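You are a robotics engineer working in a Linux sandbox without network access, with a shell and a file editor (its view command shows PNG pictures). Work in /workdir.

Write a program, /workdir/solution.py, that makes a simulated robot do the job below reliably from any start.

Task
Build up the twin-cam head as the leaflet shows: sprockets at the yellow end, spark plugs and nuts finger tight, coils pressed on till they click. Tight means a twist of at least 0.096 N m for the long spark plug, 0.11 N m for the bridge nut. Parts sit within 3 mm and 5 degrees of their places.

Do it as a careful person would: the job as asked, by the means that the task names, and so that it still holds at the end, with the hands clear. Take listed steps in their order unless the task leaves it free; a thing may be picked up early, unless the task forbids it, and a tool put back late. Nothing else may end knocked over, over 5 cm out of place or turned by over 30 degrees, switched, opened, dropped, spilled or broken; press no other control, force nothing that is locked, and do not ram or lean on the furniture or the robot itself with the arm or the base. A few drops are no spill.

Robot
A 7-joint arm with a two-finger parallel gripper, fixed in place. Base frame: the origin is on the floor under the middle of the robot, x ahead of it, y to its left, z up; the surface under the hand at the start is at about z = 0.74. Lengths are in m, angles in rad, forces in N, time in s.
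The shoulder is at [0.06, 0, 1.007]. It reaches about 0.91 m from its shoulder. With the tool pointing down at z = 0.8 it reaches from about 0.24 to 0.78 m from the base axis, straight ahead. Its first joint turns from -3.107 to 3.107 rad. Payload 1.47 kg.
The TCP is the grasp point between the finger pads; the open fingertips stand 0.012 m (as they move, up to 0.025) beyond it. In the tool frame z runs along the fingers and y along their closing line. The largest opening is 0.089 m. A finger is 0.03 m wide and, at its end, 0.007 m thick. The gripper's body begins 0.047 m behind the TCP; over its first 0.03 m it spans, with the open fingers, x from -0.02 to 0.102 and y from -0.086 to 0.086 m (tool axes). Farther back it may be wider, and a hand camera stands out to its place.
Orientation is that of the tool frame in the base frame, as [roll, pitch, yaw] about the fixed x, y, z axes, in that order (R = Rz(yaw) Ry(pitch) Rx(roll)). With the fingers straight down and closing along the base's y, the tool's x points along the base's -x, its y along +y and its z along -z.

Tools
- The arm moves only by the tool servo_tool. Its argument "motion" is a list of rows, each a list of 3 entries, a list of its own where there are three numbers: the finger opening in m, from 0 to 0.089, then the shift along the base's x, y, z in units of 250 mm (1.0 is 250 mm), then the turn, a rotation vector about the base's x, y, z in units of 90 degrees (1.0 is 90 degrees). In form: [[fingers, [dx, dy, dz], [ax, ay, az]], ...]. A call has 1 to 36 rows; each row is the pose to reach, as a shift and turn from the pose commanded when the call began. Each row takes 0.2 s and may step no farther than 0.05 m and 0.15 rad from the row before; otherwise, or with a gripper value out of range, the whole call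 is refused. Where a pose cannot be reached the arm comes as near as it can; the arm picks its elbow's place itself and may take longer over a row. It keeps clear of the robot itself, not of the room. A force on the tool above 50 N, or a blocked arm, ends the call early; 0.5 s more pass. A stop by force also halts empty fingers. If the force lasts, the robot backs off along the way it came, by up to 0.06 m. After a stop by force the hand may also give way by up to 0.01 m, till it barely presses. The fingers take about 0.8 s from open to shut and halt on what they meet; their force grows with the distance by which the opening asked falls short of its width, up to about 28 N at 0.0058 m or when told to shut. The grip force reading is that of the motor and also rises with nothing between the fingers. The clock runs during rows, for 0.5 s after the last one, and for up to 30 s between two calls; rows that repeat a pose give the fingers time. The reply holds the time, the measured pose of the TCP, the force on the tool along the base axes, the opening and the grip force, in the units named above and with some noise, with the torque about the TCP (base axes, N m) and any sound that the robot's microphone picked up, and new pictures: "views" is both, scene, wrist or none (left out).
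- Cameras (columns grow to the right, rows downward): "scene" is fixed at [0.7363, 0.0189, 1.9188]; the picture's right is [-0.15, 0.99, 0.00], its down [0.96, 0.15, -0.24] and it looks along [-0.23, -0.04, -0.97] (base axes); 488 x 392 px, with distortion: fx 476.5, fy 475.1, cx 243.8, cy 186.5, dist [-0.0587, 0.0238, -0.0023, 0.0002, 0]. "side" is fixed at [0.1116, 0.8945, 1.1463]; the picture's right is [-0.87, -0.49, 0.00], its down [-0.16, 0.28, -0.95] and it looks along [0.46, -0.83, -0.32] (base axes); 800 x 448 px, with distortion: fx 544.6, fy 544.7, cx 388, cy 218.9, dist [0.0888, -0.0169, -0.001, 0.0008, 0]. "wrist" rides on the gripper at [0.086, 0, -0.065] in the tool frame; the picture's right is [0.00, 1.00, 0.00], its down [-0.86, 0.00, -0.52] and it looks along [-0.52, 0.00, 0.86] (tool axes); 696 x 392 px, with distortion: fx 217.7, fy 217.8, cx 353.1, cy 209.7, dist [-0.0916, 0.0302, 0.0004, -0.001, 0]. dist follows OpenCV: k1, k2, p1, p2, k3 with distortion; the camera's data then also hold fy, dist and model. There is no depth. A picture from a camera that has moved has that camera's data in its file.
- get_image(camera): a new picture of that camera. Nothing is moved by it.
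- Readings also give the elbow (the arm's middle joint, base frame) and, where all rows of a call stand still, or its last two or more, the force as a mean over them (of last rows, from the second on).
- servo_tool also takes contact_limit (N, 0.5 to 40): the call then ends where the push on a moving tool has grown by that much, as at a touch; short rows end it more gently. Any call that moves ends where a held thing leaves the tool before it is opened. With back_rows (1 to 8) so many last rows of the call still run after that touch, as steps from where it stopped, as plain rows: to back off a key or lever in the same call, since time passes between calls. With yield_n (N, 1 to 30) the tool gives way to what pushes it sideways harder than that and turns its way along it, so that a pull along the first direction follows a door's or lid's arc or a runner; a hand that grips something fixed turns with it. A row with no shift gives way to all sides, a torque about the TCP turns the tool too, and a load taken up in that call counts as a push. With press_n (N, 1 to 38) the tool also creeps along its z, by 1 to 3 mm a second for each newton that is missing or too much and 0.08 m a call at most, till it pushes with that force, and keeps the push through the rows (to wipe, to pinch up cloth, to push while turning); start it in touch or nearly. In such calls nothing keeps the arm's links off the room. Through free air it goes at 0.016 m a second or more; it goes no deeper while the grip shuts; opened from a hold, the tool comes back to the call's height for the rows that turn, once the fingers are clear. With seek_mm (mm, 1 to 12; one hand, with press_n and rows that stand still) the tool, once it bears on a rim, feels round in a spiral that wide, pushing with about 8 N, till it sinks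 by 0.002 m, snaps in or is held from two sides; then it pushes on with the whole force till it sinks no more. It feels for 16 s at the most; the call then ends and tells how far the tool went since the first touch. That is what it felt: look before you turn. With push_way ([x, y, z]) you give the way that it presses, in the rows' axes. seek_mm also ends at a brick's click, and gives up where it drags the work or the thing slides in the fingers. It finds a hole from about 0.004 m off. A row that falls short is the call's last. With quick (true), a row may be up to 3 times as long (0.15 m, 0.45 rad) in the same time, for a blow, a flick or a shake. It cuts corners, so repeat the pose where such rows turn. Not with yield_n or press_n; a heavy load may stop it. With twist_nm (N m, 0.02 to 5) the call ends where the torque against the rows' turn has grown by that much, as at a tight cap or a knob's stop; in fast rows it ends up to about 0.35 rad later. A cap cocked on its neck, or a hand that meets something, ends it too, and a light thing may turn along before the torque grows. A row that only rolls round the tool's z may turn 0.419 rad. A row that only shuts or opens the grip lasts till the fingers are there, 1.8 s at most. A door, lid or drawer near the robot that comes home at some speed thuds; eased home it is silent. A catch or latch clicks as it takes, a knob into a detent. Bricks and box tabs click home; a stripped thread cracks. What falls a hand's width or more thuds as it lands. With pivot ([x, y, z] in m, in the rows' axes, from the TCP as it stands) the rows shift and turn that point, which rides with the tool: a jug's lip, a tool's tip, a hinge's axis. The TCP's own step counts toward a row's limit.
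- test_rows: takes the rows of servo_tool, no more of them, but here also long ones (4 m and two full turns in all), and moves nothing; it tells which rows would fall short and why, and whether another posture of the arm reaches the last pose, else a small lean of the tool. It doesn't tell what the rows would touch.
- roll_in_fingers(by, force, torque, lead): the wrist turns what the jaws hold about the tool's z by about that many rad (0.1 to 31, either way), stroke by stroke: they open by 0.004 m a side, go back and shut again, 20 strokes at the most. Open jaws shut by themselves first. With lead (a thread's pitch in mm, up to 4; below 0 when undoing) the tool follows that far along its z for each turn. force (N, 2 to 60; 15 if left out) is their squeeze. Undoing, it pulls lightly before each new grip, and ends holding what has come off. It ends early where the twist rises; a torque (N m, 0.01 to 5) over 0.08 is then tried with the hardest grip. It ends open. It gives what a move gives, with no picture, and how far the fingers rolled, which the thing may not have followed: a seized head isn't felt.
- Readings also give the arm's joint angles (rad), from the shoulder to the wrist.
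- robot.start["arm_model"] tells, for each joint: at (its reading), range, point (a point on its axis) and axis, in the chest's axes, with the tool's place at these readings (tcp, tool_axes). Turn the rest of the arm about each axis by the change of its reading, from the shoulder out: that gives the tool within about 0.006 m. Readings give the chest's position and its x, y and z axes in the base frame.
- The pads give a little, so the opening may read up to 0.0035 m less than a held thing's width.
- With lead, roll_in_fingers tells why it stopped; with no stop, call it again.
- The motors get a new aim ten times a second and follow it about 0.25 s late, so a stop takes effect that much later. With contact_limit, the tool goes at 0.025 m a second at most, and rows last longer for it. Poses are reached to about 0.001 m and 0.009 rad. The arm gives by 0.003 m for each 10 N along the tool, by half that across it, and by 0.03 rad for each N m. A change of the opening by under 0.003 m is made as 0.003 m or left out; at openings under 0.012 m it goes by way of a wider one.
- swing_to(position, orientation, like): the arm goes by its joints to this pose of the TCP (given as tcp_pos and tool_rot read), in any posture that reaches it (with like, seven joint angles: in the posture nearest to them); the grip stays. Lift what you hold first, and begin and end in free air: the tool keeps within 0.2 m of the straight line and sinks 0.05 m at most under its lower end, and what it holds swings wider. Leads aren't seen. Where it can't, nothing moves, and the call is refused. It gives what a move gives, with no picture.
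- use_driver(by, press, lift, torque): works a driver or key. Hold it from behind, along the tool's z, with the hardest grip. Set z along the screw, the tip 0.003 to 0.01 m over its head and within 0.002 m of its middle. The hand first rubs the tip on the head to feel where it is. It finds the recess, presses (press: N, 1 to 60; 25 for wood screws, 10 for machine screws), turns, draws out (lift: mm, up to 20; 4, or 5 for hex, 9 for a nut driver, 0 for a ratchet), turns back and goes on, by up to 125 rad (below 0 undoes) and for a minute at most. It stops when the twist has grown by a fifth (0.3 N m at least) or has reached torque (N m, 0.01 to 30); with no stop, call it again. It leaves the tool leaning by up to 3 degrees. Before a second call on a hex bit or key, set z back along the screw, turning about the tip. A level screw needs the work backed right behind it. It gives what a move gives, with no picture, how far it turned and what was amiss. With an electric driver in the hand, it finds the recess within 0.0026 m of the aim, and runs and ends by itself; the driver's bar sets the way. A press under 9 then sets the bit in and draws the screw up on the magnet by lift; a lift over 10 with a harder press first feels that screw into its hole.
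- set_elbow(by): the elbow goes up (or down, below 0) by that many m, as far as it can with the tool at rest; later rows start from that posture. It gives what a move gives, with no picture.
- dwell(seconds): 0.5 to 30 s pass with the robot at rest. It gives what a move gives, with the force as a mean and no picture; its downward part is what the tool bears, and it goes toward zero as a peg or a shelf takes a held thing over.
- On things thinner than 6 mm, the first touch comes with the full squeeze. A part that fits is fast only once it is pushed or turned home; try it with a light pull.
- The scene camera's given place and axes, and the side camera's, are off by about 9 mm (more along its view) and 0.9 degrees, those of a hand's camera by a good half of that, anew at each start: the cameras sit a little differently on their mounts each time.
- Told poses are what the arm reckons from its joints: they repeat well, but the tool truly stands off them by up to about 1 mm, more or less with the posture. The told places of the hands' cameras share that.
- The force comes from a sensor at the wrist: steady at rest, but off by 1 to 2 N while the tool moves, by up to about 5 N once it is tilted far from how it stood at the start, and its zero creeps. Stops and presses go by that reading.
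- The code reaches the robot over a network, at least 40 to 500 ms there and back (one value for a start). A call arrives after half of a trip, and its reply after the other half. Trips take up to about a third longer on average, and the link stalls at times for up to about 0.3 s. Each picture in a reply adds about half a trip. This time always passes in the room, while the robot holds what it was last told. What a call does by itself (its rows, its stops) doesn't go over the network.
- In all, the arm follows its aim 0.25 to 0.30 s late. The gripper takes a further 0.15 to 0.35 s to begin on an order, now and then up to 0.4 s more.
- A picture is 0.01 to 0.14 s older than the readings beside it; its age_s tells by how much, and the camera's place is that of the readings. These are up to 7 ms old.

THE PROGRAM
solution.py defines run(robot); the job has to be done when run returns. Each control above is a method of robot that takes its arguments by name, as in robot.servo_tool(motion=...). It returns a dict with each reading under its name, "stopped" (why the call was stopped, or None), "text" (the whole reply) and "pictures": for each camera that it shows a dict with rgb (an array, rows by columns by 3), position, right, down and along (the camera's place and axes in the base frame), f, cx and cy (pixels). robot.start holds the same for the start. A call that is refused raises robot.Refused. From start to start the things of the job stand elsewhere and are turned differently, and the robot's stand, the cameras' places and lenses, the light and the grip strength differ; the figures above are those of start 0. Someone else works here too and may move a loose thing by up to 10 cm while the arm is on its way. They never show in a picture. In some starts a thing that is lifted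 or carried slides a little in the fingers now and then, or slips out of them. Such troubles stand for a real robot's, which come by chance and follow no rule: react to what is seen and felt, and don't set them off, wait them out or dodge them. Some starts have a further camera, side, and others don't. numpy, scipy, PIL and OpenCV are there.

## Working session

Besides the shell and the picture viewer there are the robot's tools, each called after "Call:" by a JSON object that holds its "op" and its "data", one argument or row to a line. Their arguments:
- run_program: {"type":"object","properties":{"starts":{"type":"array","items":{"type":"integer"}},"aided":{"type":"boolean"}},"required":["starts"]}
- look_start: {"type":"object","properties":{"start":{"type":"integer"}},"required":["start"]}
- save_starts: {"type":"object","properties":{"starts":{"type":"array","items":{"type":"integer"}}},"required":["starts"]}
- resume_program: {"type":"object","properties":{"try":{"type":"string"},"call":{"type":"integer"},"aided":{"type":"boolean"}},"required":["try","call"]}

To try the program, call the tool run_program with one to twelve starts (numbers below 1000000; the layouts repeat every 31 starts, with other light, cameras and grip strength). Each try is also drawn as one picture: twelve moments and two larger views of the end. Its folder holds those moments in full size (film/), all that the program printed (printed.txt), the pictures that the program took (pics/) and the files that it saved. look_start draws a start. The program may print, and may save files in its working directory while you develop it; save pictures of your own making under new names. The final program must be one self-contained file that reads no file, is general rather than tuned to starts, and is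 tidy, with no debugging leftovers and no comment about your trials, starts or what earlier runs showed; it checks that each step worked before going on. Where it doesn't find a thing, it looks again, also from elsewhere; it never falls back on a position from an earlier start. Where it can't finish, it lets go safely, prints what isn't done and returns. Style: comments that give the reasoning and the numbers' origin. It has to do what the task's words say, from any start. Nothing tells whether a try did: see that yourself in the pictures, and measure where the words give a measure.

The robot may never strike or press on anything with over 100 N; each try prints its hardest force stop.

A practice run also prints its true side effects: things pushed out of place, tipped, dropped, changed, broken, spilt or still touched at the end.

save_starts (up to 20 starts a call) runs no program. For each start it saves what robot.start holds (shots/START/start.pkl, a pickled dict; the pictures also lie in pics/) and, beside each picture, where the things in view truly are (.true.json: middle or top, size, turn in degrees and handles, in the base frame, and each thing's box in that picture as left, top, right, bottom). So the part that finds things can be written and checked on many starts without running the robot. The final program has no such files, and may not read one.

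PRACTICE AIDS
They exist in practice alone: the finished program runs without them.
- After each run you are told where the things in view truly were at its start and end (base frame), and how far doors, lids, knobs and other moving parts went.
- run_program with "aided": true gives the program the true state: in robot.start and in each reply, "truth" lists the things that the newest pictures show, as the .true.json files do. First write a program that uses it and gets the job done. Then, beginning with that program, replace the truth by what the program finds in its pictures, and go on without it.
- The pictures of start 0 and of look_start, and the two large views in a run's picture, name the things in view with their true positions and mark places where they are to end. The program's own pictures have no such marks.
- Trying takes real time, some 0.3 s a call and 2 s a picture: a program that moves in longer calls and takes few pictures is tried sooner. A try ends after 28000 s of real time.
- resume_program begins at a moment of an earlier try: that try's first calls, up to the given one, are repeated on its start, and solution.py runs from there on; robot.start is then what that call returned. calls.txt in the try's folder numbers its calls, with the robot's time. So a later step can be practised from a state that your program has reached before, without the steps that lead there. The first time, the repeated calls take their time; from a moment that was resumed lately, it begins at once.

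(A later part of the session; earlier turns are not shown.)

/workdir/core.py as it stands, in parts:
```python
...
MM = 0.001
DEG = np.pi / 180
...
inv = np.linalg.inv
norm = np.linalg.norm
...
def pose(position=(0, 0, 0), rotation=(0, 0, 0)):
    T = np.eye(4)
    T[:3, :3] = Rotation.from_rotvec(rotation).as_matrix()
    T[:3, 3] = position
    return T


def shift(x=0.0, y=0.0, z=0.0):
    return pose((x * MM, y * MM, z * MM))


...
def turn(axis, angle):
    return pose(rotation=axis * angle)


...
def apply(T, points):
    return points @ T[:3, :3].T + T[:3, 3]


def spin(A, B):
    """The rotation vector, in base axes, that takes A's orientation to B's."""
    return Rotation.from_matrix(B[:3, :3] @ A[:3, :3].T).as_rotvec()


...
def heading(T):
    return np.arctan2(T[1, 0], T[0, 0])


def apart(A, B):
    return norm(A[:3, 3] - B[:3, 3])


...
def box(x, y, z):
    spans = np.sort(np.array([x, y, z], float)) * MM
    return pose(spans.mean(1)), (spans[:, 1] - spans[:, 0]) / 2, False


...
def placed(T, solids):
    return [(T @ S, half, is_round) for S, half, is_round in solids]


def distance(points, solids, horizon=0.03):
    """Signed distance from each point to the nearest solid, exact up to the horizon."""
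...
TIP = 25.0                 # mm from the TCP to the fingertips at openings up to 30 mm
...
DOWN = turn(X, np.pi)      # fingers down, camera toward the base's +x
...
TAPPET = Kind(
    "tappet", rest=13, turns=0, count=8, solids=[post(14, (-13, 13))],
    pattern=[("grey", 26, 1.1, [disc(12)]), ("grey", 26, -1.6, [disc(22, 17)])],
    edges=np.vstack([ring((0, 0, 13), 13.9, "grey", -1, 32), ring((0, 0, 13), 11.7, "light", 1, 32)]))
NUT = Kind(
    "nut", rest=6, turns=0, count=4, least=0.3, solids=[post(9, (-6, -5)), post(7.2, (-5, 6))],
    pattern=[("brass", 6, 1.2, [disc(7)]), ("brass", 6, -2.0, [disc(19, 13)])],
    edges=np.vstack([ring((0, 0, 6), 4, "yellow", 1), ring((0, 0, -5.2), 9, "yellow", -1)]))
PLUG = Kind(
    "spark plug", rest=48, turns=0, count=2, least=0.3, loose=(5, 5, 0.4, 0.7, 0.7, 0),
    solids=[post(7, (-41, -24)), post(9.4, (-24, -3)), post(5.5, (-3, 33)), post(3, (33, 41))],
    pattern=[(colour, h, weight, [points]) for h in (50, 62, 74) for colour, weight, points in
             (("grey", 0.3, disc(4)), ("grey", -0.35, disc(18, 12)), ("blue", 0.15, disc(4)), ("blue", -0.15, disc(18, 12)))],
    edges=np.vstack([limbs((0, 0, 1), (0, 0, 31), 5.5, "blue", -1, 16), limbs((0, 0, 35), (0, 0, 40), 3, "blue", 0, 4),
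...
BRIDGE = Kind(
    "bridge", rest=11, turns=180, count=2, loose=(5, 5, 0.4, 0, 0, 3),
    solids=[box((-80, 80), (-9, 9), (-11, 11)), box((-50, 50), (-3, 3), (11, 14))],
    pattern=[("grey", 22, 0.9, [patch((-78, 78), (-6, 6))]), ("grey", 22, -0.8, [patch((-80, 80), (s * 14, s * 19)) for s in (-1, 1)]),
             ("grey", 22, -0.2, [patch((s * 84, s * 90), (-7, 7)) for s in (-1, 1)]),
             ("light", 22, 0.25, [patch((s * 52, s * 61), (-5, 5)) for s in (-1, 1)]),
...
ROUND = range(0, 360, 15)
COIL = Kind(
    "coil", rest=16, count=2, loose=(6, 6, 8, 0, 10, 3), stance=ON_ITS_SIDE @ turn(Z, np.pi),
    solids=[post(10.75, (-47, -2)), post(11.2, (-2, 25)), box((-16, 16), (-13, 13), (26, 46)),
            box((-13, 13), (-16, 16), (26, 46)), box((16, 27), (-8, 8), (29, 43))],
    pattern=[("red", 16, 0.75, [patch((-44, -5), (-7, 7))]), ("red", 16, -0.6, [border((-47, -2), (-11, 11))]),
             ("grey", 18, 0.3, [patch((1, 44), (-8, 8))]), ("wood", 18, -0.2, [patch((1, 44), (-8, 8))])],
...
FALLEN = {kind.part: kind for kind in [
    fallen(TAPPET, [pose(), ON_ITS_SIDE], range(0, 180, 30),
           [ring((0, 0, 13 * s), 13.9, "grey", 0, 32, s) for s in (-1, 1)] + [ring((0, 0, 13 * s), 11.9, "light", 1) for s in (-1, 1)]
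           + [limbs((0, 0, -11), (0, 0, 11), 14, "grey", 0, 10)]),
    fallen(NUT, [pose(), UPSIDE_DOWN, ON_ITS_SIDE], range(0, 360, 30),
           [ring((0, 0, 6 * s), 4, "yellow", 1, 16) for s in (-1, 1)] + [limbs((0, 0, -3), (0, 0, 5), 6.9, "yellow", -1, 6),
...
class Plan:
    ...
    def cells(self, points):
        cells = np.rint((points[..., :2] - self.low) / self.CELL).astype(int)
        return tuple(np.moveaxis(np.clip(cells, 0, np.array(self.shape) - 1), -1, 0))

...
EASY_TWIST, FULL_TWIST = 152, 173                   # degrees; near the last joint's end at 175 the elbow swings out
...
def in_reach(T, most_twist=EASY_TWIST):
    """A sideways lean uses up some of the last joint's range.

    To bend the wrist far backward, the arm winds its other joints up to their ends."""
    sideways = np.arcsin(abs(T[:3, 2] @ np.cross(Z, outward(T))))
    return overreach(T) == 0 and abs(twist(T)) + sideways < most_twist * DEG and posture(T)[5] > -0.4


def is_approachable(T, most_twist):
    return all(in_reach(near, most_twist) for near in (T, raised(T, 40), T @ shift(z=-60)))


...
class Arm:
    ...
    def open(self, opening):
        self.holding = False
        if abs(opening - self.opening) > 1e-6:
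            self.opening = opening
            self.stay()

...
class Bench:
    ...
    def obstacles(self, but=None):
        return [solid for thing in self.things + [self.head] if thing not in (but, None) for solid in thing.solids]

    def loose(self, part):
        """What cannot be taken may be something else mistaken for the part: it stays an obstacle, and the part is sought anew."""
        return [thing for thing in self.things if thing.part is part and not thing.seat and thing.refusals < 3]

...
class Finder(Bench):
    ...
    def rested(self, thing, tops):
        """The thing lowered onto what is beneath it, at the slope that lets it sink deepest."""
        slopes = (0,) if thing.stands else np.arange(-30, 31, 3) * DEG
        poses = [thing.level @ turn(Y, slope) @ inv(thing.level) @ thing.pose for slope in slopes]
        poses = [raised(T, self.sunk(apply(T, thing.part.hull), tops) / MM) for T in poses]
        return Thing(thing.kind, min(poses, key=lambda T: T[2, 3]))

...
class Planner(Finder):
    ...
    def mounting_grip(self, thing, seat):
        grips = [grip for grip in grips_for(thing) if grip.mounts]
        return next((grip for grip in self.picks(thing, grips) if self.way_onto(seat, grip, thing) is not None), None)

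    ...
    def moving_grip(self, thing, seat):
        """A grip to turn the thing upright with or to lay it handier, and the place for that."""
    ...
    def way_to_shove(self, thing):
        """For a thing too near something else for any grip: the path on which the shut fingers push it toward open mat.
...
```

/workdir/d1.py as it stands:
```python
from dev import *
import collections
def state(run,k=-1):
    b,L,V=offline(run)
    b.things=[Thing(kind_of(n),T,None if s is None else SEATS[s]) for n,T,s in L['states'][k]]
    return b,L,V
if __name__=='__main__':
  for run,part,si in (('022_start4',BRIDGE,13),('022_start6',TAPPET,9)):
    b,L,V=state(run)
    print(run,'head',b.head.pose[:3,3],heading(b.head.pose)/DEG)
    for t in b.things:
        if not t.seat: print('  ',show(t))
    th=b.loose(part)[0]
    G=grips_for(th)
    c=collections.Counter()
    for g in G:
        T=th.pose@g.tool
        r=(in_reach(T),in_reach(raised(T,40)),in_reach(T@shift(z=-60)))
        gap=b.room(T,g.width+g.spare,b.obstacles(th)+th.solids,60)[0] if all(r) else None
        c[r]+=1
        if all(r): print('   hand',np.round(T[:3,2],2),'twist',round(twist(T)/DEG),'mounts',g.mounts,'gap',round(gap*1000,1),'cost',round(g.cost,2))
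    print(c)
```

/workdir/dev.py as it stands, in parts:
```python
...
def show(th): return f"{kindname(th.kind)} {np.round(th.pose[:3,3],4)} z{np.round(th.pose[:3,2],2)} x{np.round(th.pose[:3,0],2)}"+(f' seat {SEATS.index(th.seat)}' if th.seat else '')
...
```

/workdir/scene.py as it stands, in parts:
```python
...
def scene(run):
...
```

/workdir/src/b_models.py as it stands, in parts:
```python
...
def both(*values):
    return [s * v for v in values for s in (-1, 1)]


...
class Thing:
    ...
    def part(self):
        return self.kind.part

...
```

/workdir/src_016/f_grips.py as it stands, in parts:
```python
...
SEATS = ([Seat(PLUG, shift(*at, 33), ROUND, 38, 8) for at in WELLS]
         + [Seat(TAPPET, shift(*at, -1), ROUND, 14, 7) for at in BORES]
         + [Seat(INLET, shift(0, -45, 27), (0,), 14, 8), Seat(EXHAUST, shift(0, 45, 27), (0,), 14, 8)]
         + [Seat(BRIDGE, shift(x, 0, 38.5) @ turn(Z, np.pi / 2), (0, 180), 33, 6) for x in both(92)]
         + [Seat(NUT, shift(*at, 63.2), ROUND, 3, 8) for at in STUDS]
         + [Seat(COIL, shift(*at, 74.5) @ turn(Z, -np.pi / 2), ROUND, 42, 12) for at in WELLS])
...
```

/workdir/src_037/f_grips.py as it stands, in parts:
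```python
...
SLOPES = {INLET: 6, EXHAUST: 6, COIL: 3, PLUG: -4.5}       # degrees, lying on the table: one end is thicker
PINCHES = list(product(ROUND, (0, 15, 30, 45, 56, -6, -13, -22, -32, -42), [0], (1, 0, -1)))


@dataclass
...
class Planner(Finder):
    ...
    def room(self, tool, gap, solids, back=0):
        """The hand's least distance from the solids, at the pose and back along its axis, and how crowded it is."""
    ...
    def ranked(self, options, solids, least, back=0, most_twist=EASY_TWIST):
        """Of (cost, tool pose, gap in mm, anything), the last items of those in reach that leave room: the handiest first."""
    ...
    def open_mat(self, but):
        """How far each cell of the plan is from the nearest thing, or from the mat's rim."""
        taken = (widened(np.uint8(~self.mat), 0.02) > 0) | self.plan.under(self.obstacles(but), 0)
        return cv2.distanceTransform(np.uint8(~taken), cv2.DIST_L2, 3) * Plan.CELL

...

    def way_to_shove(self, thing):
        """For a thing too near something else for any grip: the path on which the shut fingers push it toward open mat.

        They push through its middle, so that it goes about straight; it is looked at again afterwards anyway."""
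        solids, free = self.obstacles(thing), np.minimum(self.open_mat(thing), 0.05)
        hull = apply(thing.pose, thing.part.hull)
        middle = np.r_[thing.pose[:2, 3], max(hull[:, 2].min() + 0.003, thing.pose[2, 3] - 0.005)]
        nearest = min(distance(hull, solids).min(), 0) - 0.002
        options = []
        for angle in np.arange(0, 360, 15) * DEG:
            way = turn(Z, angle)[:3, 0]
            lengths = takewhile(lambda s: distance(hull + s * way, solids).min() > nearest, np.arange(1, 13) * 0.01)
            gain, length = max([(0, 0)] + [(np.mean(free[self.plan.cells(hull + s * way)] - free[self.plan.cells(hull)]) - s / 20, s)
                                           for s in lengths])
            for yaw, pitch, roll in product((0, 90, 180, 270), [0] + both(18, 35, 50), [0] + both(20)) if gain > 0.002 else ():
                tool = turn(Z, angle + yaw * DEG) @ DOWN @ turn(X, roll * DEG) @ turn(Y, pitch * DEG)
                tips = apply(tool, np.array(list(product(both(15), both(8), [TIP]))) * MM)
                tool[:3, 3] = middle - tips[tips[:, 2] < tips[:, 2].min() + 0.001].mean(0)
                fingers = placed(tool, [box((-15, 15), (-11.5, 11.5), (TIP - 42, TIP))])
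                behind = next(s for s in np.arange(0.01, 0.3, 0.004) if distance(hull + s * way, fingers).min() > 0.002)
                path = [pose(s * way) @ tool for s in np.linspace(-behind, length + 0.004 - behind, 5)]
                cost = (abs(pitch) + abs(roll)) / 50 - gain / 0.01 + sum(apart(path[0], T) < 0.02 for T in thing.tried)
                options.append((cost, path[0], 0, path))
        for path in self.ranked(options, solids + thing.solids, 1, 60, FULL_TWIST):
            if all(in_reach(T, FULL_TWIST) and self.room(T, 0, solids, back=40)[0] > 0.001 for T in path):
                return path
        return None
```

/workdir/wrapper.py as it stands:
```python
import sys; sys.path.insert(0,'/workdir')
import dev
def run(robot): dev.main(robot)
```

Call:
{"op": "run_program", "data": {
  "starts": [106],
  "aided": true
}}

```text
start 106: the program ran to its end; ended at 408 s after 158 calls; force stops 0; side effects: none; picture: runs/042_start106/film.png
truly, at the start (base frame, m): bucket tappet middle [0.777, 0.402, 0.753], turned -28.0 degrees; bucket tappet middle [0.565, 0.456, 0.753], turned -17.0 degrees; bucket tappet middle [0.519, 0.177, 0.753], turned 141.0 degrees; bucket tappet middle [0.44, 0.402, 0.753], turned 138.0 degrees; bucket tappet middle [0.369, 0.358, 0.753], turned -49.0 degrees; bucket tappet middle [0.556, 0.356, 0.753], turned 34.0 degrees; bucket tappet middle [0.426, 0.352, 0.753], turned -95.0 degrees; bucket tappet middle [0.728, 0.028, 0.753], turned -123.0 degrees; inlet camshaft middle [0.599, -0.304, 0.783], turned -70.0 degrees; exhaust camshaft middle [0.681, -0.266, 0.783], turned -70.0 degrees; cam bridge middle [0.439, 0.093, 0.752], turned -164.0 degrees; cam bridge middle [0.377, 0.069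, 0.752], turned 5.0 degrees; long spark plug middle [0.414, -0.175, 0.788], turned -82.0 degrees; long spark plug middle [0.422, -0.234, 0.788], turned -82.0 degrees; pencil coil middle [0.38, -0.342, 0.754], turned -69.0 degrees; pencil coil middle [0.371, -0.427, 0.754], turned -58.0 degrees
truly, at the end (base frame, m): bucket tappet middle [0.777, 0.402, 0.753], turned -28.0 degrees; bucket tappet middle [0.565, 0.456, 0.753], turned -17.0 degrees; bucket tappet middle [0.519, 0.177, 0.753], turned 141.0 degrees; bucket tappet middle [0.44, 0.402, 0.753], turned 138.0 degrees; bucket tappet middle [0.369, 0.358, 0.753], turned -49.0 degrees; bucket tappet middle [0.556, 0.356, 0.753], turned 34.0 degrees; bucket tappet middle [0.426, 0.352, 0.753], turned -95.0 degrees; bucket tappet middle [0.728, 0.028, 0.753], turned -123.0 degrees; inlet camshaft middle [0.599, -0.304, 0.783], turned -70.0 degrees; exhaust camshaft middle [0.681, -0.266, 0.783], turned -70.0 degrees; cam bridge middle [0.439, 0.093, 0.752], turned -164.0 degrees; cam bridge middle [0.377, 0.069, 0.752], turned 5.0 degrees; long spark plug middle [0.57, 0.04, 0.848], turned -50.0 degrees; long spark plug middle [0.57, -0.04, 0.848], turned 15.0 degrees; pencil coil middle [0.38, -0.342, 0.754], turned -69.0 degrees; pencil coil middle [0.371, -0.427, 0.754], turned -58.0 degrees
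heard 
heard 
0 own 6 0.9 tw -94.5 gap 0.0163 0.0161 Tz -0.12 0.24  [-50.0, -51.0] 
0 own 6 0.9 tw -88.7 gap 0.0161 0.0168 Tz 0.24 0.34  [-50.0, -51.0] 
0 own 6 0.9 tw -82.8 gap 0.0168 0.0175 Tz 0.34 0.31  [-50.0, -51.0] 
0 own 6 0.9 tw -76.8 gap 0.0175 0.018 Tz 0.31 0.27  [-50.0, -51.0] 
0 own 6 0.9 tw -70.4 gap 0.018 0.0184 Tz 0.27 0.21  [-50.0, -51.0] 
0 own 6 0.9 tw -64.5 gap 0.0184 0.0184 Tz 0.21 0.17  [-50.0, -51.0] 
0 own 6 0.9 tw -58.3 gap 0.0184 0.0184 Tz 0.17 0.1  [-50.0, -51.0] 
0 own 6 0.9 tw -52.0 gap 0.0184 0.018 Tz 0.1 0.04  [-50.0, -51.0] 
0 own 6 0.9 tw -46.1 gap 0.018 0.0173 Tz 0.04 -0.01  [-50.0, -51.0] 
0 own 6 0.9 tw -39.7 gap 0.0173 0.0163 Tz -0.01 -0.11  [-50.0, -51.0] 
0 own 6 0.9 tw -34.6 gap 0.0163 0.0161 Tz -0.11 0.23  [-50.0, -51.0] 
0 own 6 0.9 tw -28.7 gap 0.0161 0.0168 Tz 0.23 0.36  [-50.0, -51.0] 
0 own 6 0.9 tw -22.7 gap 0.0168 0.0175 Tz 0.36 0.31  [-50.0, -51.0] 
0 own 6 0.9 tw -16.6 gap 0.0175 0.018 Tz 0.31 0.27  [-50.0, -51.0] 
0 own 70 0.9 tw 53.8 gap 0.018 0.0184 Tz 0.27 0.17  [-50.0, -51.0] 
0 own 70 0.9 tw 123.9 gap 0.0184 0.018 Tz 0.17 0.08  [-50.0, -51.0] 
1 own -5 0.9 tw -104.6 gap 0.0163 0.0161 Tz 0.1 -0.18  [-50.0, -50.0] 
1 own -5 0.9 tw -109.5 gap 0.0161 0.0161 Tz -0.18 -0.17  [-50.0, -45.0] 
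1 own -5 0.9 tw -114.5 gap 0.0161 0.0161 Tz -0.17 -0.15  [-50.0, -40.0] 
1 own -5 0.9 tw -119.5 gap 0.0161 0.0161 Tz -0.15 -0.09  [-50.0, -35.0] 
1 own -5 0.9 tw -124.5 gap 0.0161 0.0161 Tz -0.09 -0.07  [-50.0, -30.0] 
1 own -5 0.9 tw -129.8 gap 0.0161 0.0161 Tz -0.07 -0.03  [-50.0, -25.0] 
1 own -5 0.9 tw -134.8 gap 0.0161 0.0161 Tz -0.03 -0.02  [-50.0, -20.0] 
1 own -5 0.9 tw -139.7 gap 0.0161 0.0161 Tz -0.02 -0.02  [-50.0, -15.0] 
1 own -5 0.9 tw -144.6 gap 0.0161 0.0161 Tz -0.02 -0.02  [-50.0, -10.0] 
1 own -5 0.9 tw -149.6 gap 0.0161 0.0161 Tz -0.02 -0.01  [-50.0, -5.0] 
1 own -5 0.9 tw -154.8 gap 0.0161 0.0161 Tz -0.01 -0.02  [-50.0, 0.0] 
1 own -5 0.9 tw -159.5 gap 0.0161 0.0161 Tz -0.02 -0.02  [-50.0, 5.0] 
1 own -5 0.9 tw -165.0 gap 0.0161 0.0161 Tz -0.02 -0.02  [-50.0, 10.0] 
1 own -5 0.9 tw -169.8 gap 0.0161 0.0161 Tz -0.02 -0.01  [-50.0, 15.0]
```

```bash
cd /workdir && cp wrapper.py solution.py; grep -n "stroke\|screw\|insert\|TROUBLE" runs/042_start106/log.txt | cut -c1-220 | head -40; for r in runs/03[1-7]_*; do grep -o "long spark plug middle \[[0-9., -]*0.84[0-9]\], turned [-0-9.]*" $r/*.txt 2>/dev/null | head -2; done | head -5; ls runs/037_start104; cat fin.py | head -30
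```

```text
58:   insert  [0.5689 0.0401 0.879 ] gap 0.018 F [-0.1, -0.2, 0.1] T [0.03, -0.02, 0.0]  ['mean force: [-0.04, -0.21, 0.13]']
59:   stroke 145 [0.5693, 0.0399, 0.863] F [-0.2, 0.1, 0.1] T [0.0, -0.01, -0.02] g 0.0184 q7 2.646
60:   stroke 153 [0.569, 0.04, 0.862] F [0.4, -0.4, -0.2] T [0.07, 0.02, 0.01] g 0.0184 q7 2.656
61:   stroke 161 [0.5695, 0.04, 0.8609] F [0.4, 0.0, 0.0] T [0.02, 0.02, 0.02] g 0.0184 q7 2.648
62:   stroke 170 [0.5695, 0.0402, 0.8599] F [0.6, -0.2, 0.0] T [0.04, 0.0, -0.02] g 0.0184 q7 2.644
63:   stroke 177 [0.5689, 0.0402, 0.8604] F [0.0, -0.7, 0.0] T [0.07, 0.02, -0.02] g 0.018 q7 0.162
64:   stroke 180 [0.5688, 0.0405, 0.8599] F [-0.1, -0.2, 0.0] T [0.04, -0.01, 0.0] g 0.024 q7 -1.845
65:   stroke 185 [0.5698, 0.0404, 0.8596] F [0.1, -0.7, -0.2] T [0.06, -0.01, 0.0] g 0.018 q7 -0.675
66:   stroke 187 [0.5695, 0.0402, 0.8597] F [0.0, -0.5, -0.2] T [0.07, 0.0, 0.0] g 0.024 q7 -1.686
67:  stop stroke 193 [0.5696, 0.0401, 0.8594] F [0.3, -0.4, 0.0] Tz -0.17 g 0.0161 stopped in row 18: the torque grew by the amount asked; the commanded pose is now the measured one []
68:   stroke 195 [0.5683, 0.0403, 0.8589] F [0.1, -0.4, -0.2] T [0.06, 0.02, 0.0] g 0.0248 q7 -1.679
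69:  stop stroke 198 [0.5689, 0.0407, 0.859] F [0.2, 0.3, -0.2] Tz 0.01 g 0.0163 stopped in row 5: the torque grew by the amount asked; the commanded pose is now the measured one []
70:   screw  [0.5689 0.0407 0.859 ] gap 0.024 F [0.0, -0.6, -0.2] T [0.08, 0.0, 0.0] 25.58 ['mean force: [-0.05, -0.34, -0.07]']
85:   insert  [ 0.5688 -0.0399  0.8788] gap 0.018 F [0.1, -0.3, -0.1] T [0.05, 0.02, 0.0]  ['mean force: [0.1, -0.44, -0.12]']
86:   stroke 259 [0.5694, -0.0399, 0.8635] F [0.3, 0.4, -0.4] T [0.02, 0.03, -0.02] g 0.0175 q7 2.618
87:   stroke 268 [0.569, -0.0398, 0.8619] F [0.7, -0.3, -0.4] T [0.05, 0.04, -0.02] g 0.0175 q7 2.615
88:   stroke 276 [0.569, -0.0397, 0.8623] F [3.0, 0.2, -0.2] T [0.05, -0.04, 0.0] g 0.0161 q7 2.611
89:   stroke 285 [0.5687, -0.04, 0.861] F [-0.7, 0.3, 1.9] T [0.06, 0.08, -0.02] g 0.0161 q7 2.62
90:   stroke 291 [0.5691, -0.0399, 0.86] F [0.6, 0.1, -0.7] T [0.04, 0.07, -0.02] g 0.0161 q7 0.129
91:   stroke 294 [0.5688, -0.04, 0.86] F [0.4, -0.2, -0.4] T [0.02, 0.05, 0.0] g 0.0248 q7 -1.899
92:   stroke 299 [0.5692, -0.0398, 0.8596] F [0.6, 0.0, -0.3] T [0.0, 0.05, -0.02] g 0.0161 q7 -0.719
93:   stroke 301 [0.569, -0.0397, 0.8596] F [0.2, 0.0, -0.3] T [0.0, 0.03, 0.0] g 0.0248 q7 -1.719
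94:  stop stroke 306 [0.5693, -0.0397, 0.8594] F [0.7, 0.4, -0.3] Tz -0.16 g 0.0161 stopped in row 16: the torque grew by the amount asked; the commanded pose is now the measured one []
95:   stroke 308 [0.5687, -0.0399, 0.8597] F [0.3, -0.2, -0.4] T [0.02, 0.04, 0.0] g 0.0248 q7 -1.815
96:  stop stroke 311 [0.5693, -0.0394, 0.8598] F [1.0, 0.2, 0.1] Tz 0.04 g 0.0163 stopped in row 5: the torque grew by the amount asked; the commanded pose is now the measured one []
97:   screw  [ 0.5692 -0.0394  0.8597] gap 0.024 F [0.3, 0.2, -0.4] T [-0.03, 0.04, 0.0] 25.58 ['mean force: [0.48, 0.11, -0.32]']
calls.txt
film
film.png
log.pkl
log.txt
pics
printed.txt
solution.py
views0.pkl
views1.pkl
views2.pkl
views3.pkl
views4.pkl
views5.pkl
"""end state + troubles of runs"""
import sys,pickle,re,numpy as np
for run in sys.argv[1:]:
    L=pickle.load(open(f'/workdir/runs/{run}/log.pkl','rb')); t=L['views'][-1]['truth']
    txt=open(f'/workdir/runs/{run}/log.txt').read()
    print('==',run,'views',len(L['views']),'real',sum(map(int,re.findall(r' real (\d+)',txt))))
    if t: print('  tilts',[(x['name'][:6],x['tilt']) for x in t if x['tilt'] or 'shaft' in x['name']])
    print('  rolled',[float(x) for x in re.findall(r'   screw .*?\] ([\d.]+) \[',txt)])
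    seen=[]
    for l in txt.split('\n'):
        if re.search('TROUBLE|CHANGED|REFUSED|out of reach|>> search|limit at|Traceback|crack',l):
            l=re.sub(' +',' ',l)[:150]
            if l[:40] not in seen[-1:]: print('  ',l)
            seen.append(l[:40])
```

```bash
cd /workdir && cat > d33.py <<'E'
from d1 import *
b,L,V=state('037_start104',0)
print('head',b.head.pose[:3,3],heading(b.head.pose)/DEG)
f=[f for f in L['fits'] if f['who']=='examine' and 'PLUG' in f['kind']]
best=max(f[-12:],key=lambda f:f['share']); print(best['T'],best['share'])
th=b.loose(PLUG)[0]; th.kind=FALLEN[PLUG]; th.pose=best['T']
print(inv(b.head.pose)@th.pose)
t=time.time(); print(b.mounting_grip(th,SEATS[1]), b.moving_grip(th,SEATS[1]), b.way_to_shove(th),time.time()-t)
for t in b.things: print(show(t))
E
python3 d33.py; grep -n "TROUBLE\|found" runs/037_start104/log.txt | cut -c1-150 | head -30
```

```text
head [0.5202 0.     0.8213] -89.95692742382518
[[ 0.0209 -0.0122 -0.9997  0.4883]
 [ 0.0059 -0.9999  0.0124  0.25  ]
 [-0.9998 -0.0061 -0.0208  0.7614]
 [ 0.      0.      0.      1.    ]] 0.43302180685358255
[[-0.0058  0.9999 -0.0131 -0.25  ]
 [ 0.0209 -0.013  -0.9997 -0.0317]
 [-0.9998 -0.0061 -0.0208 -0.0599]
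 [ 0.      0.      0.      1.    ]]
None (None, None) None 8.37603497505188
LEAFLET [ 0.744  -0.0145  0.7413] z[0. 0. 1.] x[1.   0.02 0.  ]
TRAY [0.589  0.2995 0.7413] z[0. 0. 1.] x[0. 1. 0.]
CRADLE [ 0.5755 -0.3085  0.7413] z[0. 0. 1.] x[-0.22  0.97  0.  ]
RACK [ 0.375  -0.1845  0.7413] z[0. 0. 1.] x[ 0.1  -0.99  0.  ]
INLET [ 0.5343 -0.3197  0.784 ] z[ 0. -0.  1.] x[ 0.23 -0.97 -0.  ]
EXHAUST [ 0.6873 -0.3514  0.7682] z[-0.03  0.06  1.  ] x[ 0.49 -0.87  0.07]
BRIDGE [0.4316 0.2574 0.7523] z[0. 0. 1.] x[1. 0. 0.]
BRIDGE [0.3832 0.1783 0.7523] z[0. 0. 1.] x[0.96 0.28 0.  ]
COIL [ 0.3527 -0.4815  0.7546] z[1.   0.08 0.05] x[-0.09  0.98  0.17]
COIL [ 0.3073 -0.2217  0.7601] z[-0.99  0.09 -0.08] x[-0.09 -1.   -0.  ]
F_PLUG [0.4883 0.25   0.7614] z[-1.    0.01 -0.02] x[ 0.02  0.01 -1.  ]
TAPPET [0.3868 0.4158 0.754 ] z[0. 0. 1.] x[1. 0. 0.]
TAPPET [0.5298 0.4782 0.754 ] z[0. 0. 1.] x[1. 0. 0.]
TAPPET [0.707  0.2721 0.7538] z[0. 0. 1.] x[1. 0. 0.]
TAPPET [0.441  0.3867 0.7541] z[0. 0. 1.] x[1. 0. 0.]
TAPPET [ 0.688  -0.0164  0.754 ] z[0. 0. 1.] x[1. 0. 0.]
TAPPET [0.4175 0.3223 0.7543] z[0. 0. 1.] x[1. 0. 0.]
TAPPET [0.6479 0.1054 0.7544] z[0. 0. 1.] x[1. 0. 0.]
TAPPET [0.4036 0.081  0.7542] z[0. 0. 1.] x[1. 0. 0.]
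NUT [0.3098 0.4753 0.7474] z[0. 0. 1.] x[1. 0. 0.]
NUT [0.3152 0.4114 0.7473] z[0. 0. 1.] x[1. 0. 0.]
NUT [0.3706 0.3311 0.7473] z[0. 0. 1.] x[1. 0. 0.]
NUT [0.4665 0.3073 0.7473] z[0. 0. 1.] x[1. 0. 0.]
F_PLUG [0.5201 0.04   0.8493] z[0. 0. 1.] x[ 0. -1.  0.] seat 0
80:!! TROUBLE insert it slipped out of the fingers 225
93:   found F_PLUG [ 0.5337 -0.1208  0.7481] z[ 0.99  0.14 -0.09] x[-0.12  0.22 -0.97] 0.87
103:   found F_PLUG [ 0.5335 -0.1208  0.7483] z[ 0.99  0.14 -0.09] x[-0.14  0.42 -0.9 ] 0.84
104:!! TROUBLE bring there is no way to take the spark plug 260
116:   found F_PLUG [ 0.5336 -0.1207  0.7477] z[ 0.99  0.14 -0.09] x[-0.16  0.59 -0.79] 0.87
117:!! TROUBLE bring there is no way to take the spark plug 280
129:   found F_PLUG [ 0.5337 -0.1206  0.7479] z[ 0.99  0.14 -0.1 ] x[-0.17  0.75 -0.63] 0.89
130:!! TROUBLE bring there is no way to take the spark plug 301
148:!! TROUBLE examine the spark plug is not where it was expected 362
157:   found F_PLUG [ 0.6636 -0.3176  0.7716] z[ 0.33 -0.94  0.04] x[ 0.02 -0.04 -1.  ] 0.47
163:!! TROUBLE examine the spark plug is not where it was expected 408
169:!! TROUBLE examine the spark plug is not where it was expected 433
177:!! TROUBLE examine the spark plug is not where it was expected 454
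183:!! TROUBLE examine the spark plug is not where it was expected 483
189:!! TROUBLE examine the spark plug is not where it was expected 508
199:!! TROUBLE examine the spark plug is not where it was expected 566
205:!! TROUBLE examine the spark plug is not where it was expected 583
211:!! TROUBLE examine the spark plug is not where it was expected 607
218:!! TROUBLE examine the spark plug is not where it was expected 630
234:!! TROUBLE examine the spark plug is not where it was expected 697
241:!! TROUBLE examine the spark plug is not where it was expected 717
248:!! TROUBLE examine the spark plug is not where it was expected 744
256:   found F_PLUG [ 0.2729 -0.2459  0.7405] z[ 0.09 -0.99 -0.09] x[-0.01  0.09 -1.  ] 0.58
264:   found F_PLUG [ 0.273  -0.245   0.7397] z[ 0.07 -1.    0.01] x[ 0.   -0.01 -1.  ] 0.65
265:!! TROUBLE bring there is no way to take the spark plug 776
274:   found F_PLUG [ 0.273  -0.2463  0.7373] z[ 0.1  -0.99  0.11] x[ 0.01 -0.11 -0.99] 0.51
275:!! TROUBLE bring there is no way to take the spark plug 794
284:   found F_PLUG [ 0.2733 -0.2487  0.7405] z[ 0.1  -0.99 -0.03] x[ 0.01  0.03 -1.  ] 0.54
285:!! TROUBLE bring there is no way to take the spark plug 811
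304:!! TROUBLE examine the spark plug is not where it was expected 877
```

View /workdir/runs/037_start104/film.png

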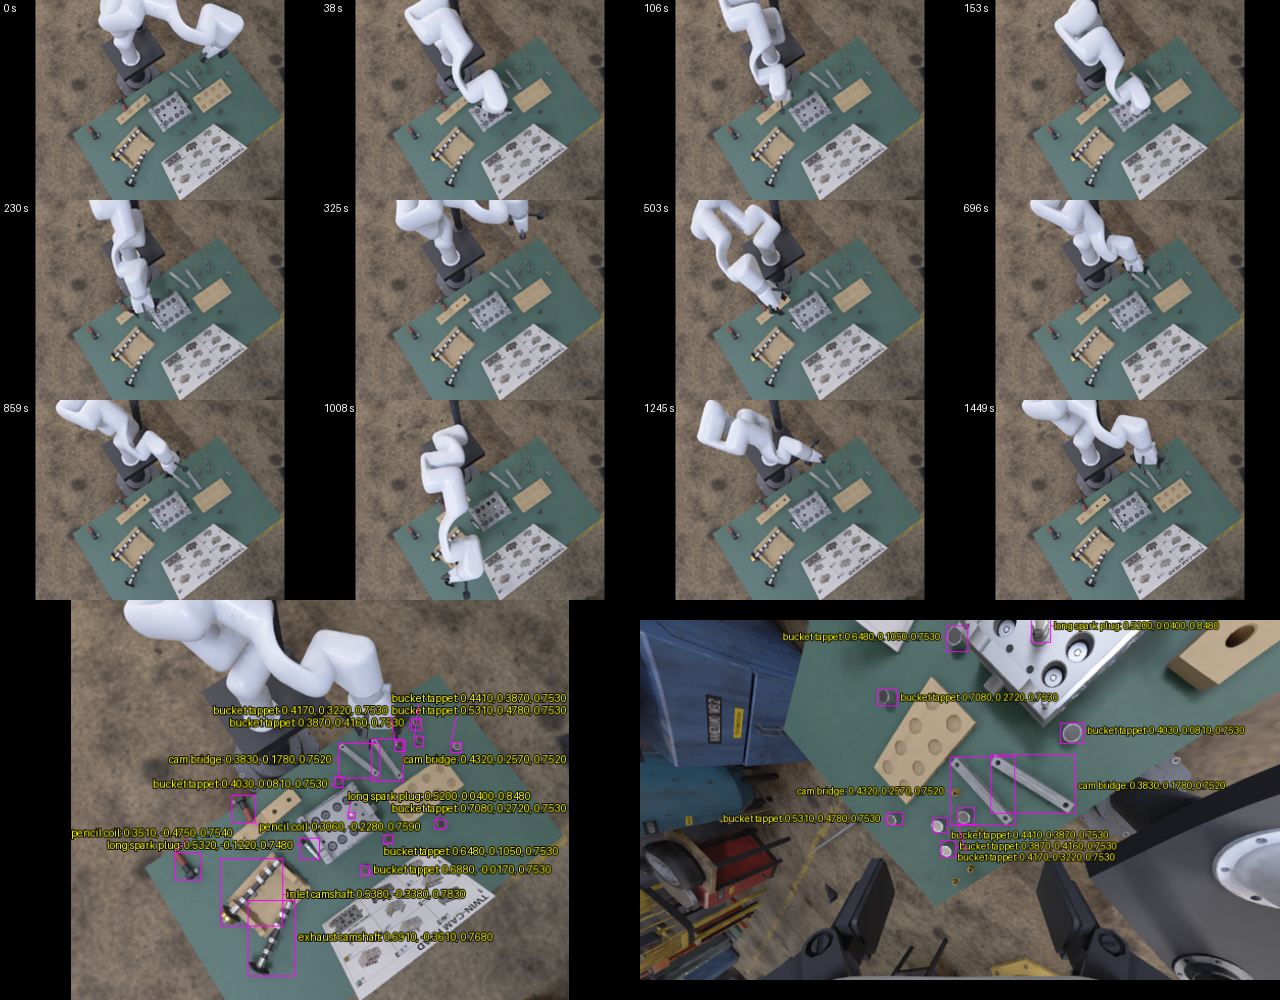

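```bash
cd /workdir && python3 - <<'E'
s=open('src/f_grips.py').read()
a=s.index('    def way_to_shove')
new='''    def pushes(self, thing, hull):
        """Options for the shut fingers to pass through where the thing lies: with the way, and the length that frees it best."""
        solids, free = self.obstacles(thing), np.minimum(self.open_mat(thing), 0.05)
        middle = np.r_[thing.pose[:2, 3], max(hull[:, 2].min() + 0.003, thing.pose[2, 3] - 0.005)]
        nearest = min(distance(hull, solids).min(), 0) - 0.002
        corners = np.array(list(product(both(15), both(8), [TIP]))) * MM
        for angle in heading(self.head.pose) + np.array(ROUND) * DEG:
            way = turn(Z, angle)[:3, 0]
            lengths = takewhile(lambda s: distance(hull + s * way, solids).min() > nearest, np.arange(1, 13) * 0.01)
            gain, length = max([(0, 0)] + [(np.mean(free[self.plan.cells(hull + s * way)] - free[self.plan.cells(hull)]) - s / 20, s)
                                           for s in lengths])
            for aside, yaw, pitch, roll in PUSHES if gain > 0.002 else ():
                tool = (pose(middle, Z * angle) @ shift(y=aside) @ turn(Z, yaw * DEG) @ DOWN @ turn(X, roll * DEG)
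                        @ turn(Y, pitch * DEG) @ shift(z=-TIP))
                tool[2, 3] += middle[2] - apply(tool, corners)[:, 2].min()
                times_tried = sum(apart(tool, T) < 0.1 and norm(spin(tool, T)) < 0.3 for T in thing.tried)
                yield (abs(pitch) + abs(roll)) / 50 + abs(aside) / 15 - gain / 0.01 + times_tried, tool, 0, (tool, way, length)

    def way_to_shove(self, thing):
        """For a thing too near something else for any grip: the path on which the shut fingers push it toward open mat.

        They have to cover 4 mm of it at least. It need not go straight, as it is looked at again afterwards."""
        solids, hull = self.obstacles(thing), apply(thing.pose, thing.part.hull)
        steps = np.arange(0, 0.2, 0.004)
        for tool, way, length in self.ranked(list(self.pushes(thing, hull)), solids, 1, 40, FULL_TWIST):
            fingers = placed(tool, [box((-15, 15), (-10, 10), (TIP - 42, TIP))])
            gaps = np.array([distance(hull + s * way, fingers).min() for s in steps])
            if gaps.min() > -0.004:
                continue
            behind = steps[gaps < 0.003].max() + 0.004
            path = [pose(s * way) @ tool for s in np.linspace(-behind, length + 0.005 - behind, 7)]
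            if (is_approachable(path[0], FULL_TWIST) and self.room(path[0], 0, solids + thing.solids, 60)[0] > 0.001
                    and all(in_reach(T, FULL_TWIST) and self.room(T, 0, solids, 60)[0] > 0.001 for T in path)):
                return path
        return None
'''
s=s[:a]+new
s=s.replace('''[0], (1, 0, -1)))
''','''[0], (1, 0, -1)))
PUSHES = list(product([0] + both(6, 12), (0, 90, 180, 270), [0] + both(18, 35, 50), [0] + both(20, 38)))
''',1)
open('src/f_grips.py','w').write(s)
E
./build.sh; cat > d33.py <<'E'
from d1 import *
b,L,V=state('037_start104',0)
f=[f for f in L['fits'] if f['who']=='examine' and 'PLUG' in f['kind'] and abs(f['T'][1,3]+.12)<.005]
best=max(f,key=lambda f:f['share'])
th=b.loose(PLUG)[0]; th.kind=FALLEN[PLUG]; th.pose=best['T']
print(inv(b.head.pose)@th.pose)
for k in range(3):
    t=time.time(); p=b.way_to_shove(th); print(time.time()-t)
    if p is None: break
    for T in (p[0],p[-1]): T=inv(b.head.pose)@T@shift(z=TIP); print(np.round(T[:3,3]*1000,1),'z',T[:3,2],'x',T[:3,0])
    th.tried.append(p[0])
E
python3 d33.py; cat d27.py
```

```text
[[ 0.2356 -0.962  -0.1379  0.1206]
 [-0.0619 -0.1565  0.9857  0.0134]
 [-0.9699 -0.2237 -0.0964 -0.0735]
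 [ 0.      0.      0.      1.    ]]
14.599581003189087
[117.7 -43.8 -69.9] z [-0.554   0.1485 -0.8192] x [-0.7912  0.212   0.5736]
[142.3  48.  -69.9] z [-0.554   0.1485 -0.8192] x [-0.7912  0.212   0.5736]
16.230740308761597
[117.7 -43.8 -69.9] z [-0.554   0.1485 -0.8192] x [-0.7912  0.212   0.5736]
[142.3  48.  -69.9] z [-0.554   0.1485 -0.8192] x [-0.7912  0.212   0.5736]
16.55871343612671
[117.7 -43.8 -69.9] z [-0.554   0.1485 -0.8192] x [-0.7912  0.212   0.5736]
[142.3  48.  -69.9] z [-0.554   0.1485 -0.8192] x [-0.7912  0.212   0.5736]
from scene import *
from scipy.optimize import differential_evolution
cases={'033_start67':[(123,-79),(-72,104),(122,-89),(128,-57)],'033_start68':[(-34,108),(-114,13),(126,-74),(-35,95)],'033_start69':[(83,-93),(-119,7),(131,-62)],'033_start73':[(123,61),(-114,8),(-123,34),(114,-50),(-113,40),(-113,70),(0,-93)]}
rng=np.random.default_rng(0)
for run,cs in cases.items():
    b=scene(run); first=14; done={s.part for s in SEATS[:first]}
    b.things=[t for t in b.things if t.part not in done and t.part is not NUT]+[Thing(s.part,b.head.pose@s.pose,s) for s in SEATS[:first]]
    sol=b.obstacles()
    for u,v in cs:
        p=apply(b.head.pose,np.array([u,v,-74])*MM)
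        def tool(x,gap):
            yaw,pitch,roll,off=x
            T=pose(p)@turn(Z,yaw*DEG)@DOWN@turn(X,roll*DEG)@turn(Y,pitch*DEG)@shift(x=off,z=-TIP)
            low=apply(T,hand_points(gap)[0])[:,2].min()
            h=max(b.table+.0015-low,0)/MM
            return raised(T,max(h,3)),h
        out=[]
        for rollmax,hmax in((0.01,3),(30,5)):
            def f(x):
                T,h=tool(x,22)
                if h>hmax: return .05+h*MM
                if not all(in_reach(U,173) for U in (T,raised(T,40),T@shift(z=-60))): return .045
                return -max(b.room(T,22,sol,60)[0],-.04)
            r=differential_evolution(f,[(0,360),(-45,65),(-rollmax,rollmax),(-13,13)],popsize=12,maxiter=14,polish=False,seed=1)
            out.append(f'{-r.fun*1000:5.1f} {np.round(r.x)}')
        print(run[9:],(u,v),*out,flush=True)
```

```bash
cd /workdir && python3 - <<'E'
s=open('src/f_grips.py').read()
s=s.replace("sum(apart(tool, T) < 0.1 and norm(spin(tool, T)) < 0.3 for T in thing.tried)","sum(norm(np.cross((tool - T)[:3, 3], way)) < 0.004 and norm(spin(tool, T)) < 0.3 for T in thing.tried)")
open('src/f_grips.py','w').write(s)
E
./build.sh; cat scene.py; cat > d34.py <<'E'
from scene import *
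name,n=sys.argv[1],int(sys.argv[2]); part=getattr(core,name); first={PLUG:1,COIL:19,BRIDGE:13,TAPPET:5,NUT:14}[part]
rng=np.random.default_rng(1)
for run in ('037_start104','037_start100','037_start103'):
    b=scene(run); done={s.part for s in SEATS[:first]}
    base=[t for t in b.things if t.part not in done and t.part is not part]+[Thing(s.part,b.head.pose@s.pose,s) for s in SEATS[:first]]
    k=0
    while k<n:
        b.things=list(base); sol=b.obstacles()
        p=apply(b.head.pose,np.array([rng.uniform(-160,160),rng.uniform(-140,140),-70])*MM)
        th=Thing(FALLEN[part],pose(p,Z*(heading(b.head.pose)+rng.integers(4)*np.pi/2+rng.normal()*.25))@FALLEN[part].stances[rng.integers(len(FALLEN[part].stances))])
        th=b.rested(th,np.zeros(b.plan.shape,np.float32)); hull=apply(th.pose,part.hull)
        if distance(hull,sol).min()<0 or distance(hull,b.head.solids).min()>.012: continue
        k+=1; b.things.append(th); t=time.time(); seat=SEATS[first]
        r='mount' if b.mounting_grip(th,seat) else 'move' if b.moving_grip(th,seat)[0] else 'shove' if b.way_to_shove(th) is not None else 'NONE'
        L=inv(b.head.pose)@th.pose
        print(run[9:],name,np.round(L[:2,3]*1000),np.round(inv(b.head.pose)[:3,:3]@th.axis,2),'gap',round(distance(hull,sol).min()*1000,1),r,round(time.time()-t),flush=True)
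E
(OMP_NUM_THREADS=1 timeout 560 python3 d34.py PLUG 10 > d34a.txt 2>&1 &) ; OMP_NUM_THREADS=1 timeout 560 python3 d34.py COIL 10 > d34b.txt 2>&1; cat d34a.txt d34b.txt
```

```text
"""rebuild a surveyed scene from a run's log.txt (no pictures needed)"""
from dev import *
import re
NAMES={k.name:k for k in (LEAFLET,TRAY,CRADLE,RACK,INLET,EXHAUST,BRIDGE,COIL,PLUG,TAPPET,NUT)}
def scene(run):
    class FakeArm: gap=.089
    b=Builder(FakeArm())
    for l in open(f'/workdir/runs/{run}/log.txt'):
        m=re.match(r'eye.*head \[(.*)\] (\S+)',l)
        if m: b.head=Thing(HEAD,pose(np.array(m[1].split(),float),Z*float(m[2])*DEG)); b.table=b.head.pose[2,3]-.08
        m=re.match(r'    ([a-z ]+) \[(.*)\] (-?\d+)$',l)
        if m and m[1] in NAMES:
            k=NAMES[m[1]]
            if k is LEAFLET: b.things=[]
            b.things.append(Thing(k,pose(np.array(m[2].split(),float),Z*float(m[3])*DEG)@k.stance))
    b.plan=Plan([],b.table,(0.05,-0.9),(1.15,0.9)); g=b.plan.grid-b.head.pose[:2,3]
    b.mat=(g[...,0]>-.22)&(g[...,0]<.42)&(abs(g[...,1])<.56)
    return b
104 PLUG [  16. -132.] [-0.14  0.99 -0.1 ] gap 8.4 move 1
104 PLUG [-117.  -27.] [-0.06 -0.99 -0.1 ] gap 2.6 NONE 18
104 PLUG [45. 99.] [-0.99  0.02 -0.1 ] gap 5.9 shove 12
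104 PLUG [ 98. 130.] [ 0.3  -0.95 -0.1 ] gap 8.1 move 2
104 PLUG [-126.   37.] [-0.35 -0.93 -0.1 ] gap 2.6 shove 9
104 PLUG [151.  77.] [-0.99  0.04 -0.1 ] gap 2.6 move 2
104 PLUG [  8. -98.] [-0.97 -0.21 -0.1 ] gap 0.3 NONE 17
104 PLUG [-114.   61.] [-0.03 -0.99 -0.1 ] gap 0.9 NONE 15
104 PLUG [-16. 128.] [ 0.1  -0.99 -0.1 ] gap 4.0 move 1
104 PLUG [ -11. -114.] [ 0.9  -0.43 -0.1 ] gap 7.6 shove 12
100 PLUG [ -92. -101.] [ 0.99 -0.01 -0.1 ] gap 4.4 NONE 4
100 PLUG [  79. -104.] [ 0.94 -0.33 -0.1 ] gap 1.8 mount 0
100 PLUG [ 11. -96.] [ 0.99 -0.09 -0.1 ] gap 1.3 NONE 14
100 PLUG [-116.   16.] [-0.01  0.99 -0.1 ] gap 2.8 NONE 19
100 PLUG [-132.  -36.] [ 0.27 -0.96 -0.1 ] gap 11.4 shove 8
100 PLUG [ 119. -101.] [-0.06  0.99 -0.1 ] gap 8.4 NONE 10
100 PLUG [154.  65.] [ 0.99 -0.03 -0.1 ] gap 5.4 move 1
100 PLUG [116. -99.] [ 0.2   0.97 -0.1 ] gap 10.9 move 1
100 PLUG [-137.   34.] [-0.07  0.99 -0.1 ] gap 7.7 shove 7
100 PLUG [151.  59.] [ 0.99 -0.04 -0.1 ] gap 6.5 move 1
103 PLUG [152. -66.] [-0.98  0.14 -0.1 ] gap 7.6 move 2
103 PLUG [108. 132.] [ 0.02  0.99 -0.1 ] gap 7.9 NONE 10
103 PLUG [77. 99.] [-0.99 -0.13 -0.1 ] gap 6.5 NONE 12
103 PLUG [113. -98.] [-0.07 -0.99 -0.1 ] gap 1.5 shove 5
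103 PLUG [ -20. -127.] [ 0.28 -0.95 -0.1 ] gap 2.6 move 1
103 PLUG [-122.  -80.] [ 0.01 -0.99 -0.1 ] gap 9.6 move 2
103 PLUG [  92. -125.] [-0.27  0.96 -0.1 ] gap 1.6 move 1
103 PLUG [  99. -102.] [ 0.96  0.25 -0.1 ] gap 3.2 shove 7
103 PLUG [ -7. 118.] [ 0.86 -0.5  -0.1 ] gap 11.8 NONE 11
103 PLUG [ 21. 122.] [ 0.84  0.53 -0.1 ] gap 11.9 shove 6
104 COIL [  16. -132.] [-0.14  0.99  0.05] gap 0.9 move 2
104 COIL [-109.  132.] [ 0.5  -0.86  0.05] gap 0.3 move 2
104 COIL [-147.    8.] [ 0.04 -1.    0.05] gap 6.9 shove 5
104 COIL [45. 99.] [-1.    0.02  0.05] gap 0.2 NONE 28
104 COIL [ -72. -138.] [0.24 0.97 0.05] gap 5.9 move 2
104 COIL [159. -72.] [ 0.98 -0.17  0.05] gap 7.6 move 2
104 COIL [-12. 108.] [ 1.   -0.06  0.05] gap 6.0 shove 28
104 COIL [137.  34.] [-0.17 -0.98  0.05] gap 9.7 shove 10
104 COIL [ -11. -114.] [ 0.9  -0.43  0.05] gap 1.3 shove 10
104 COIL [ -92. -101.] [ 1.   -0.01  0.05] gap 2.6 move 2
100 COIL [-138. -118.] [0.26 0.96 0.05] gap 7.6 move 1
100 COIL [136.  46.] [-0.25  0.97  0.05] gap 6.6 shove 9
100 COIL [-37. 136.] [-0.19 -0.98  0.05] gap 4.7 move 2
100 COIL [-132.  -36.] [ 0.27 -0.96  0.05] gap 0.9 shove 10
100 COIL [  1. 120.] [-0.96 -0.26  0.05] gap 9.9 move 6
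100 COIL [-148. -111.] [0.85 0.52 0.05] gap 6.6 move 1
100 COIL [ -22. -139.] [ 0.03 -1.    0.05] gap 8.4 move 2
100 COIL [  -1. -113.] [-1.    0.08  0.05] gap 9.8 NONE 27
100 COIL [ -41. -107.] [0.99 0.16 0.05] gap 0.8 shove 27
100 COIL [139. -15.] [-0.19  0.98  0.05] gap 10.9 NONE 25
103 COIL [116. -99.] [0.2  0.98 0.05] gap 2.9 NONE 6
103 COIL [-137.   34.] [-0.07  1.    0.05] gap 4.1 move 1
103 COIL [152. -66.] [-0.99  0.14  0.05] gap 0.1 move 2
103 COIL [108. 132.] [0.02 1.   0.05] gap 1.8 move 2
103 COIL [113. -98.] [-0.07 -1.    0.05] gap 0.3 NONE 3
103 COIL [ -55. -105.] [-0.99  0.12  0.05] gap 0.4 shove 12
103 COIL [ 25. 140.] [ 0.2  -0.98  0.05] gap 7.8 move 1
103 COIL [-122.  -80.] [ 0.01 -1.    0.05] gap 7.7 shove 15
103 COIL [-14. 136.] [-0.08 -1.    0.05] gap 5.6 move 1
103 COIL [ 21. 122.] [0.84 0.53 0.05] gap 5.3 NONE 23
```

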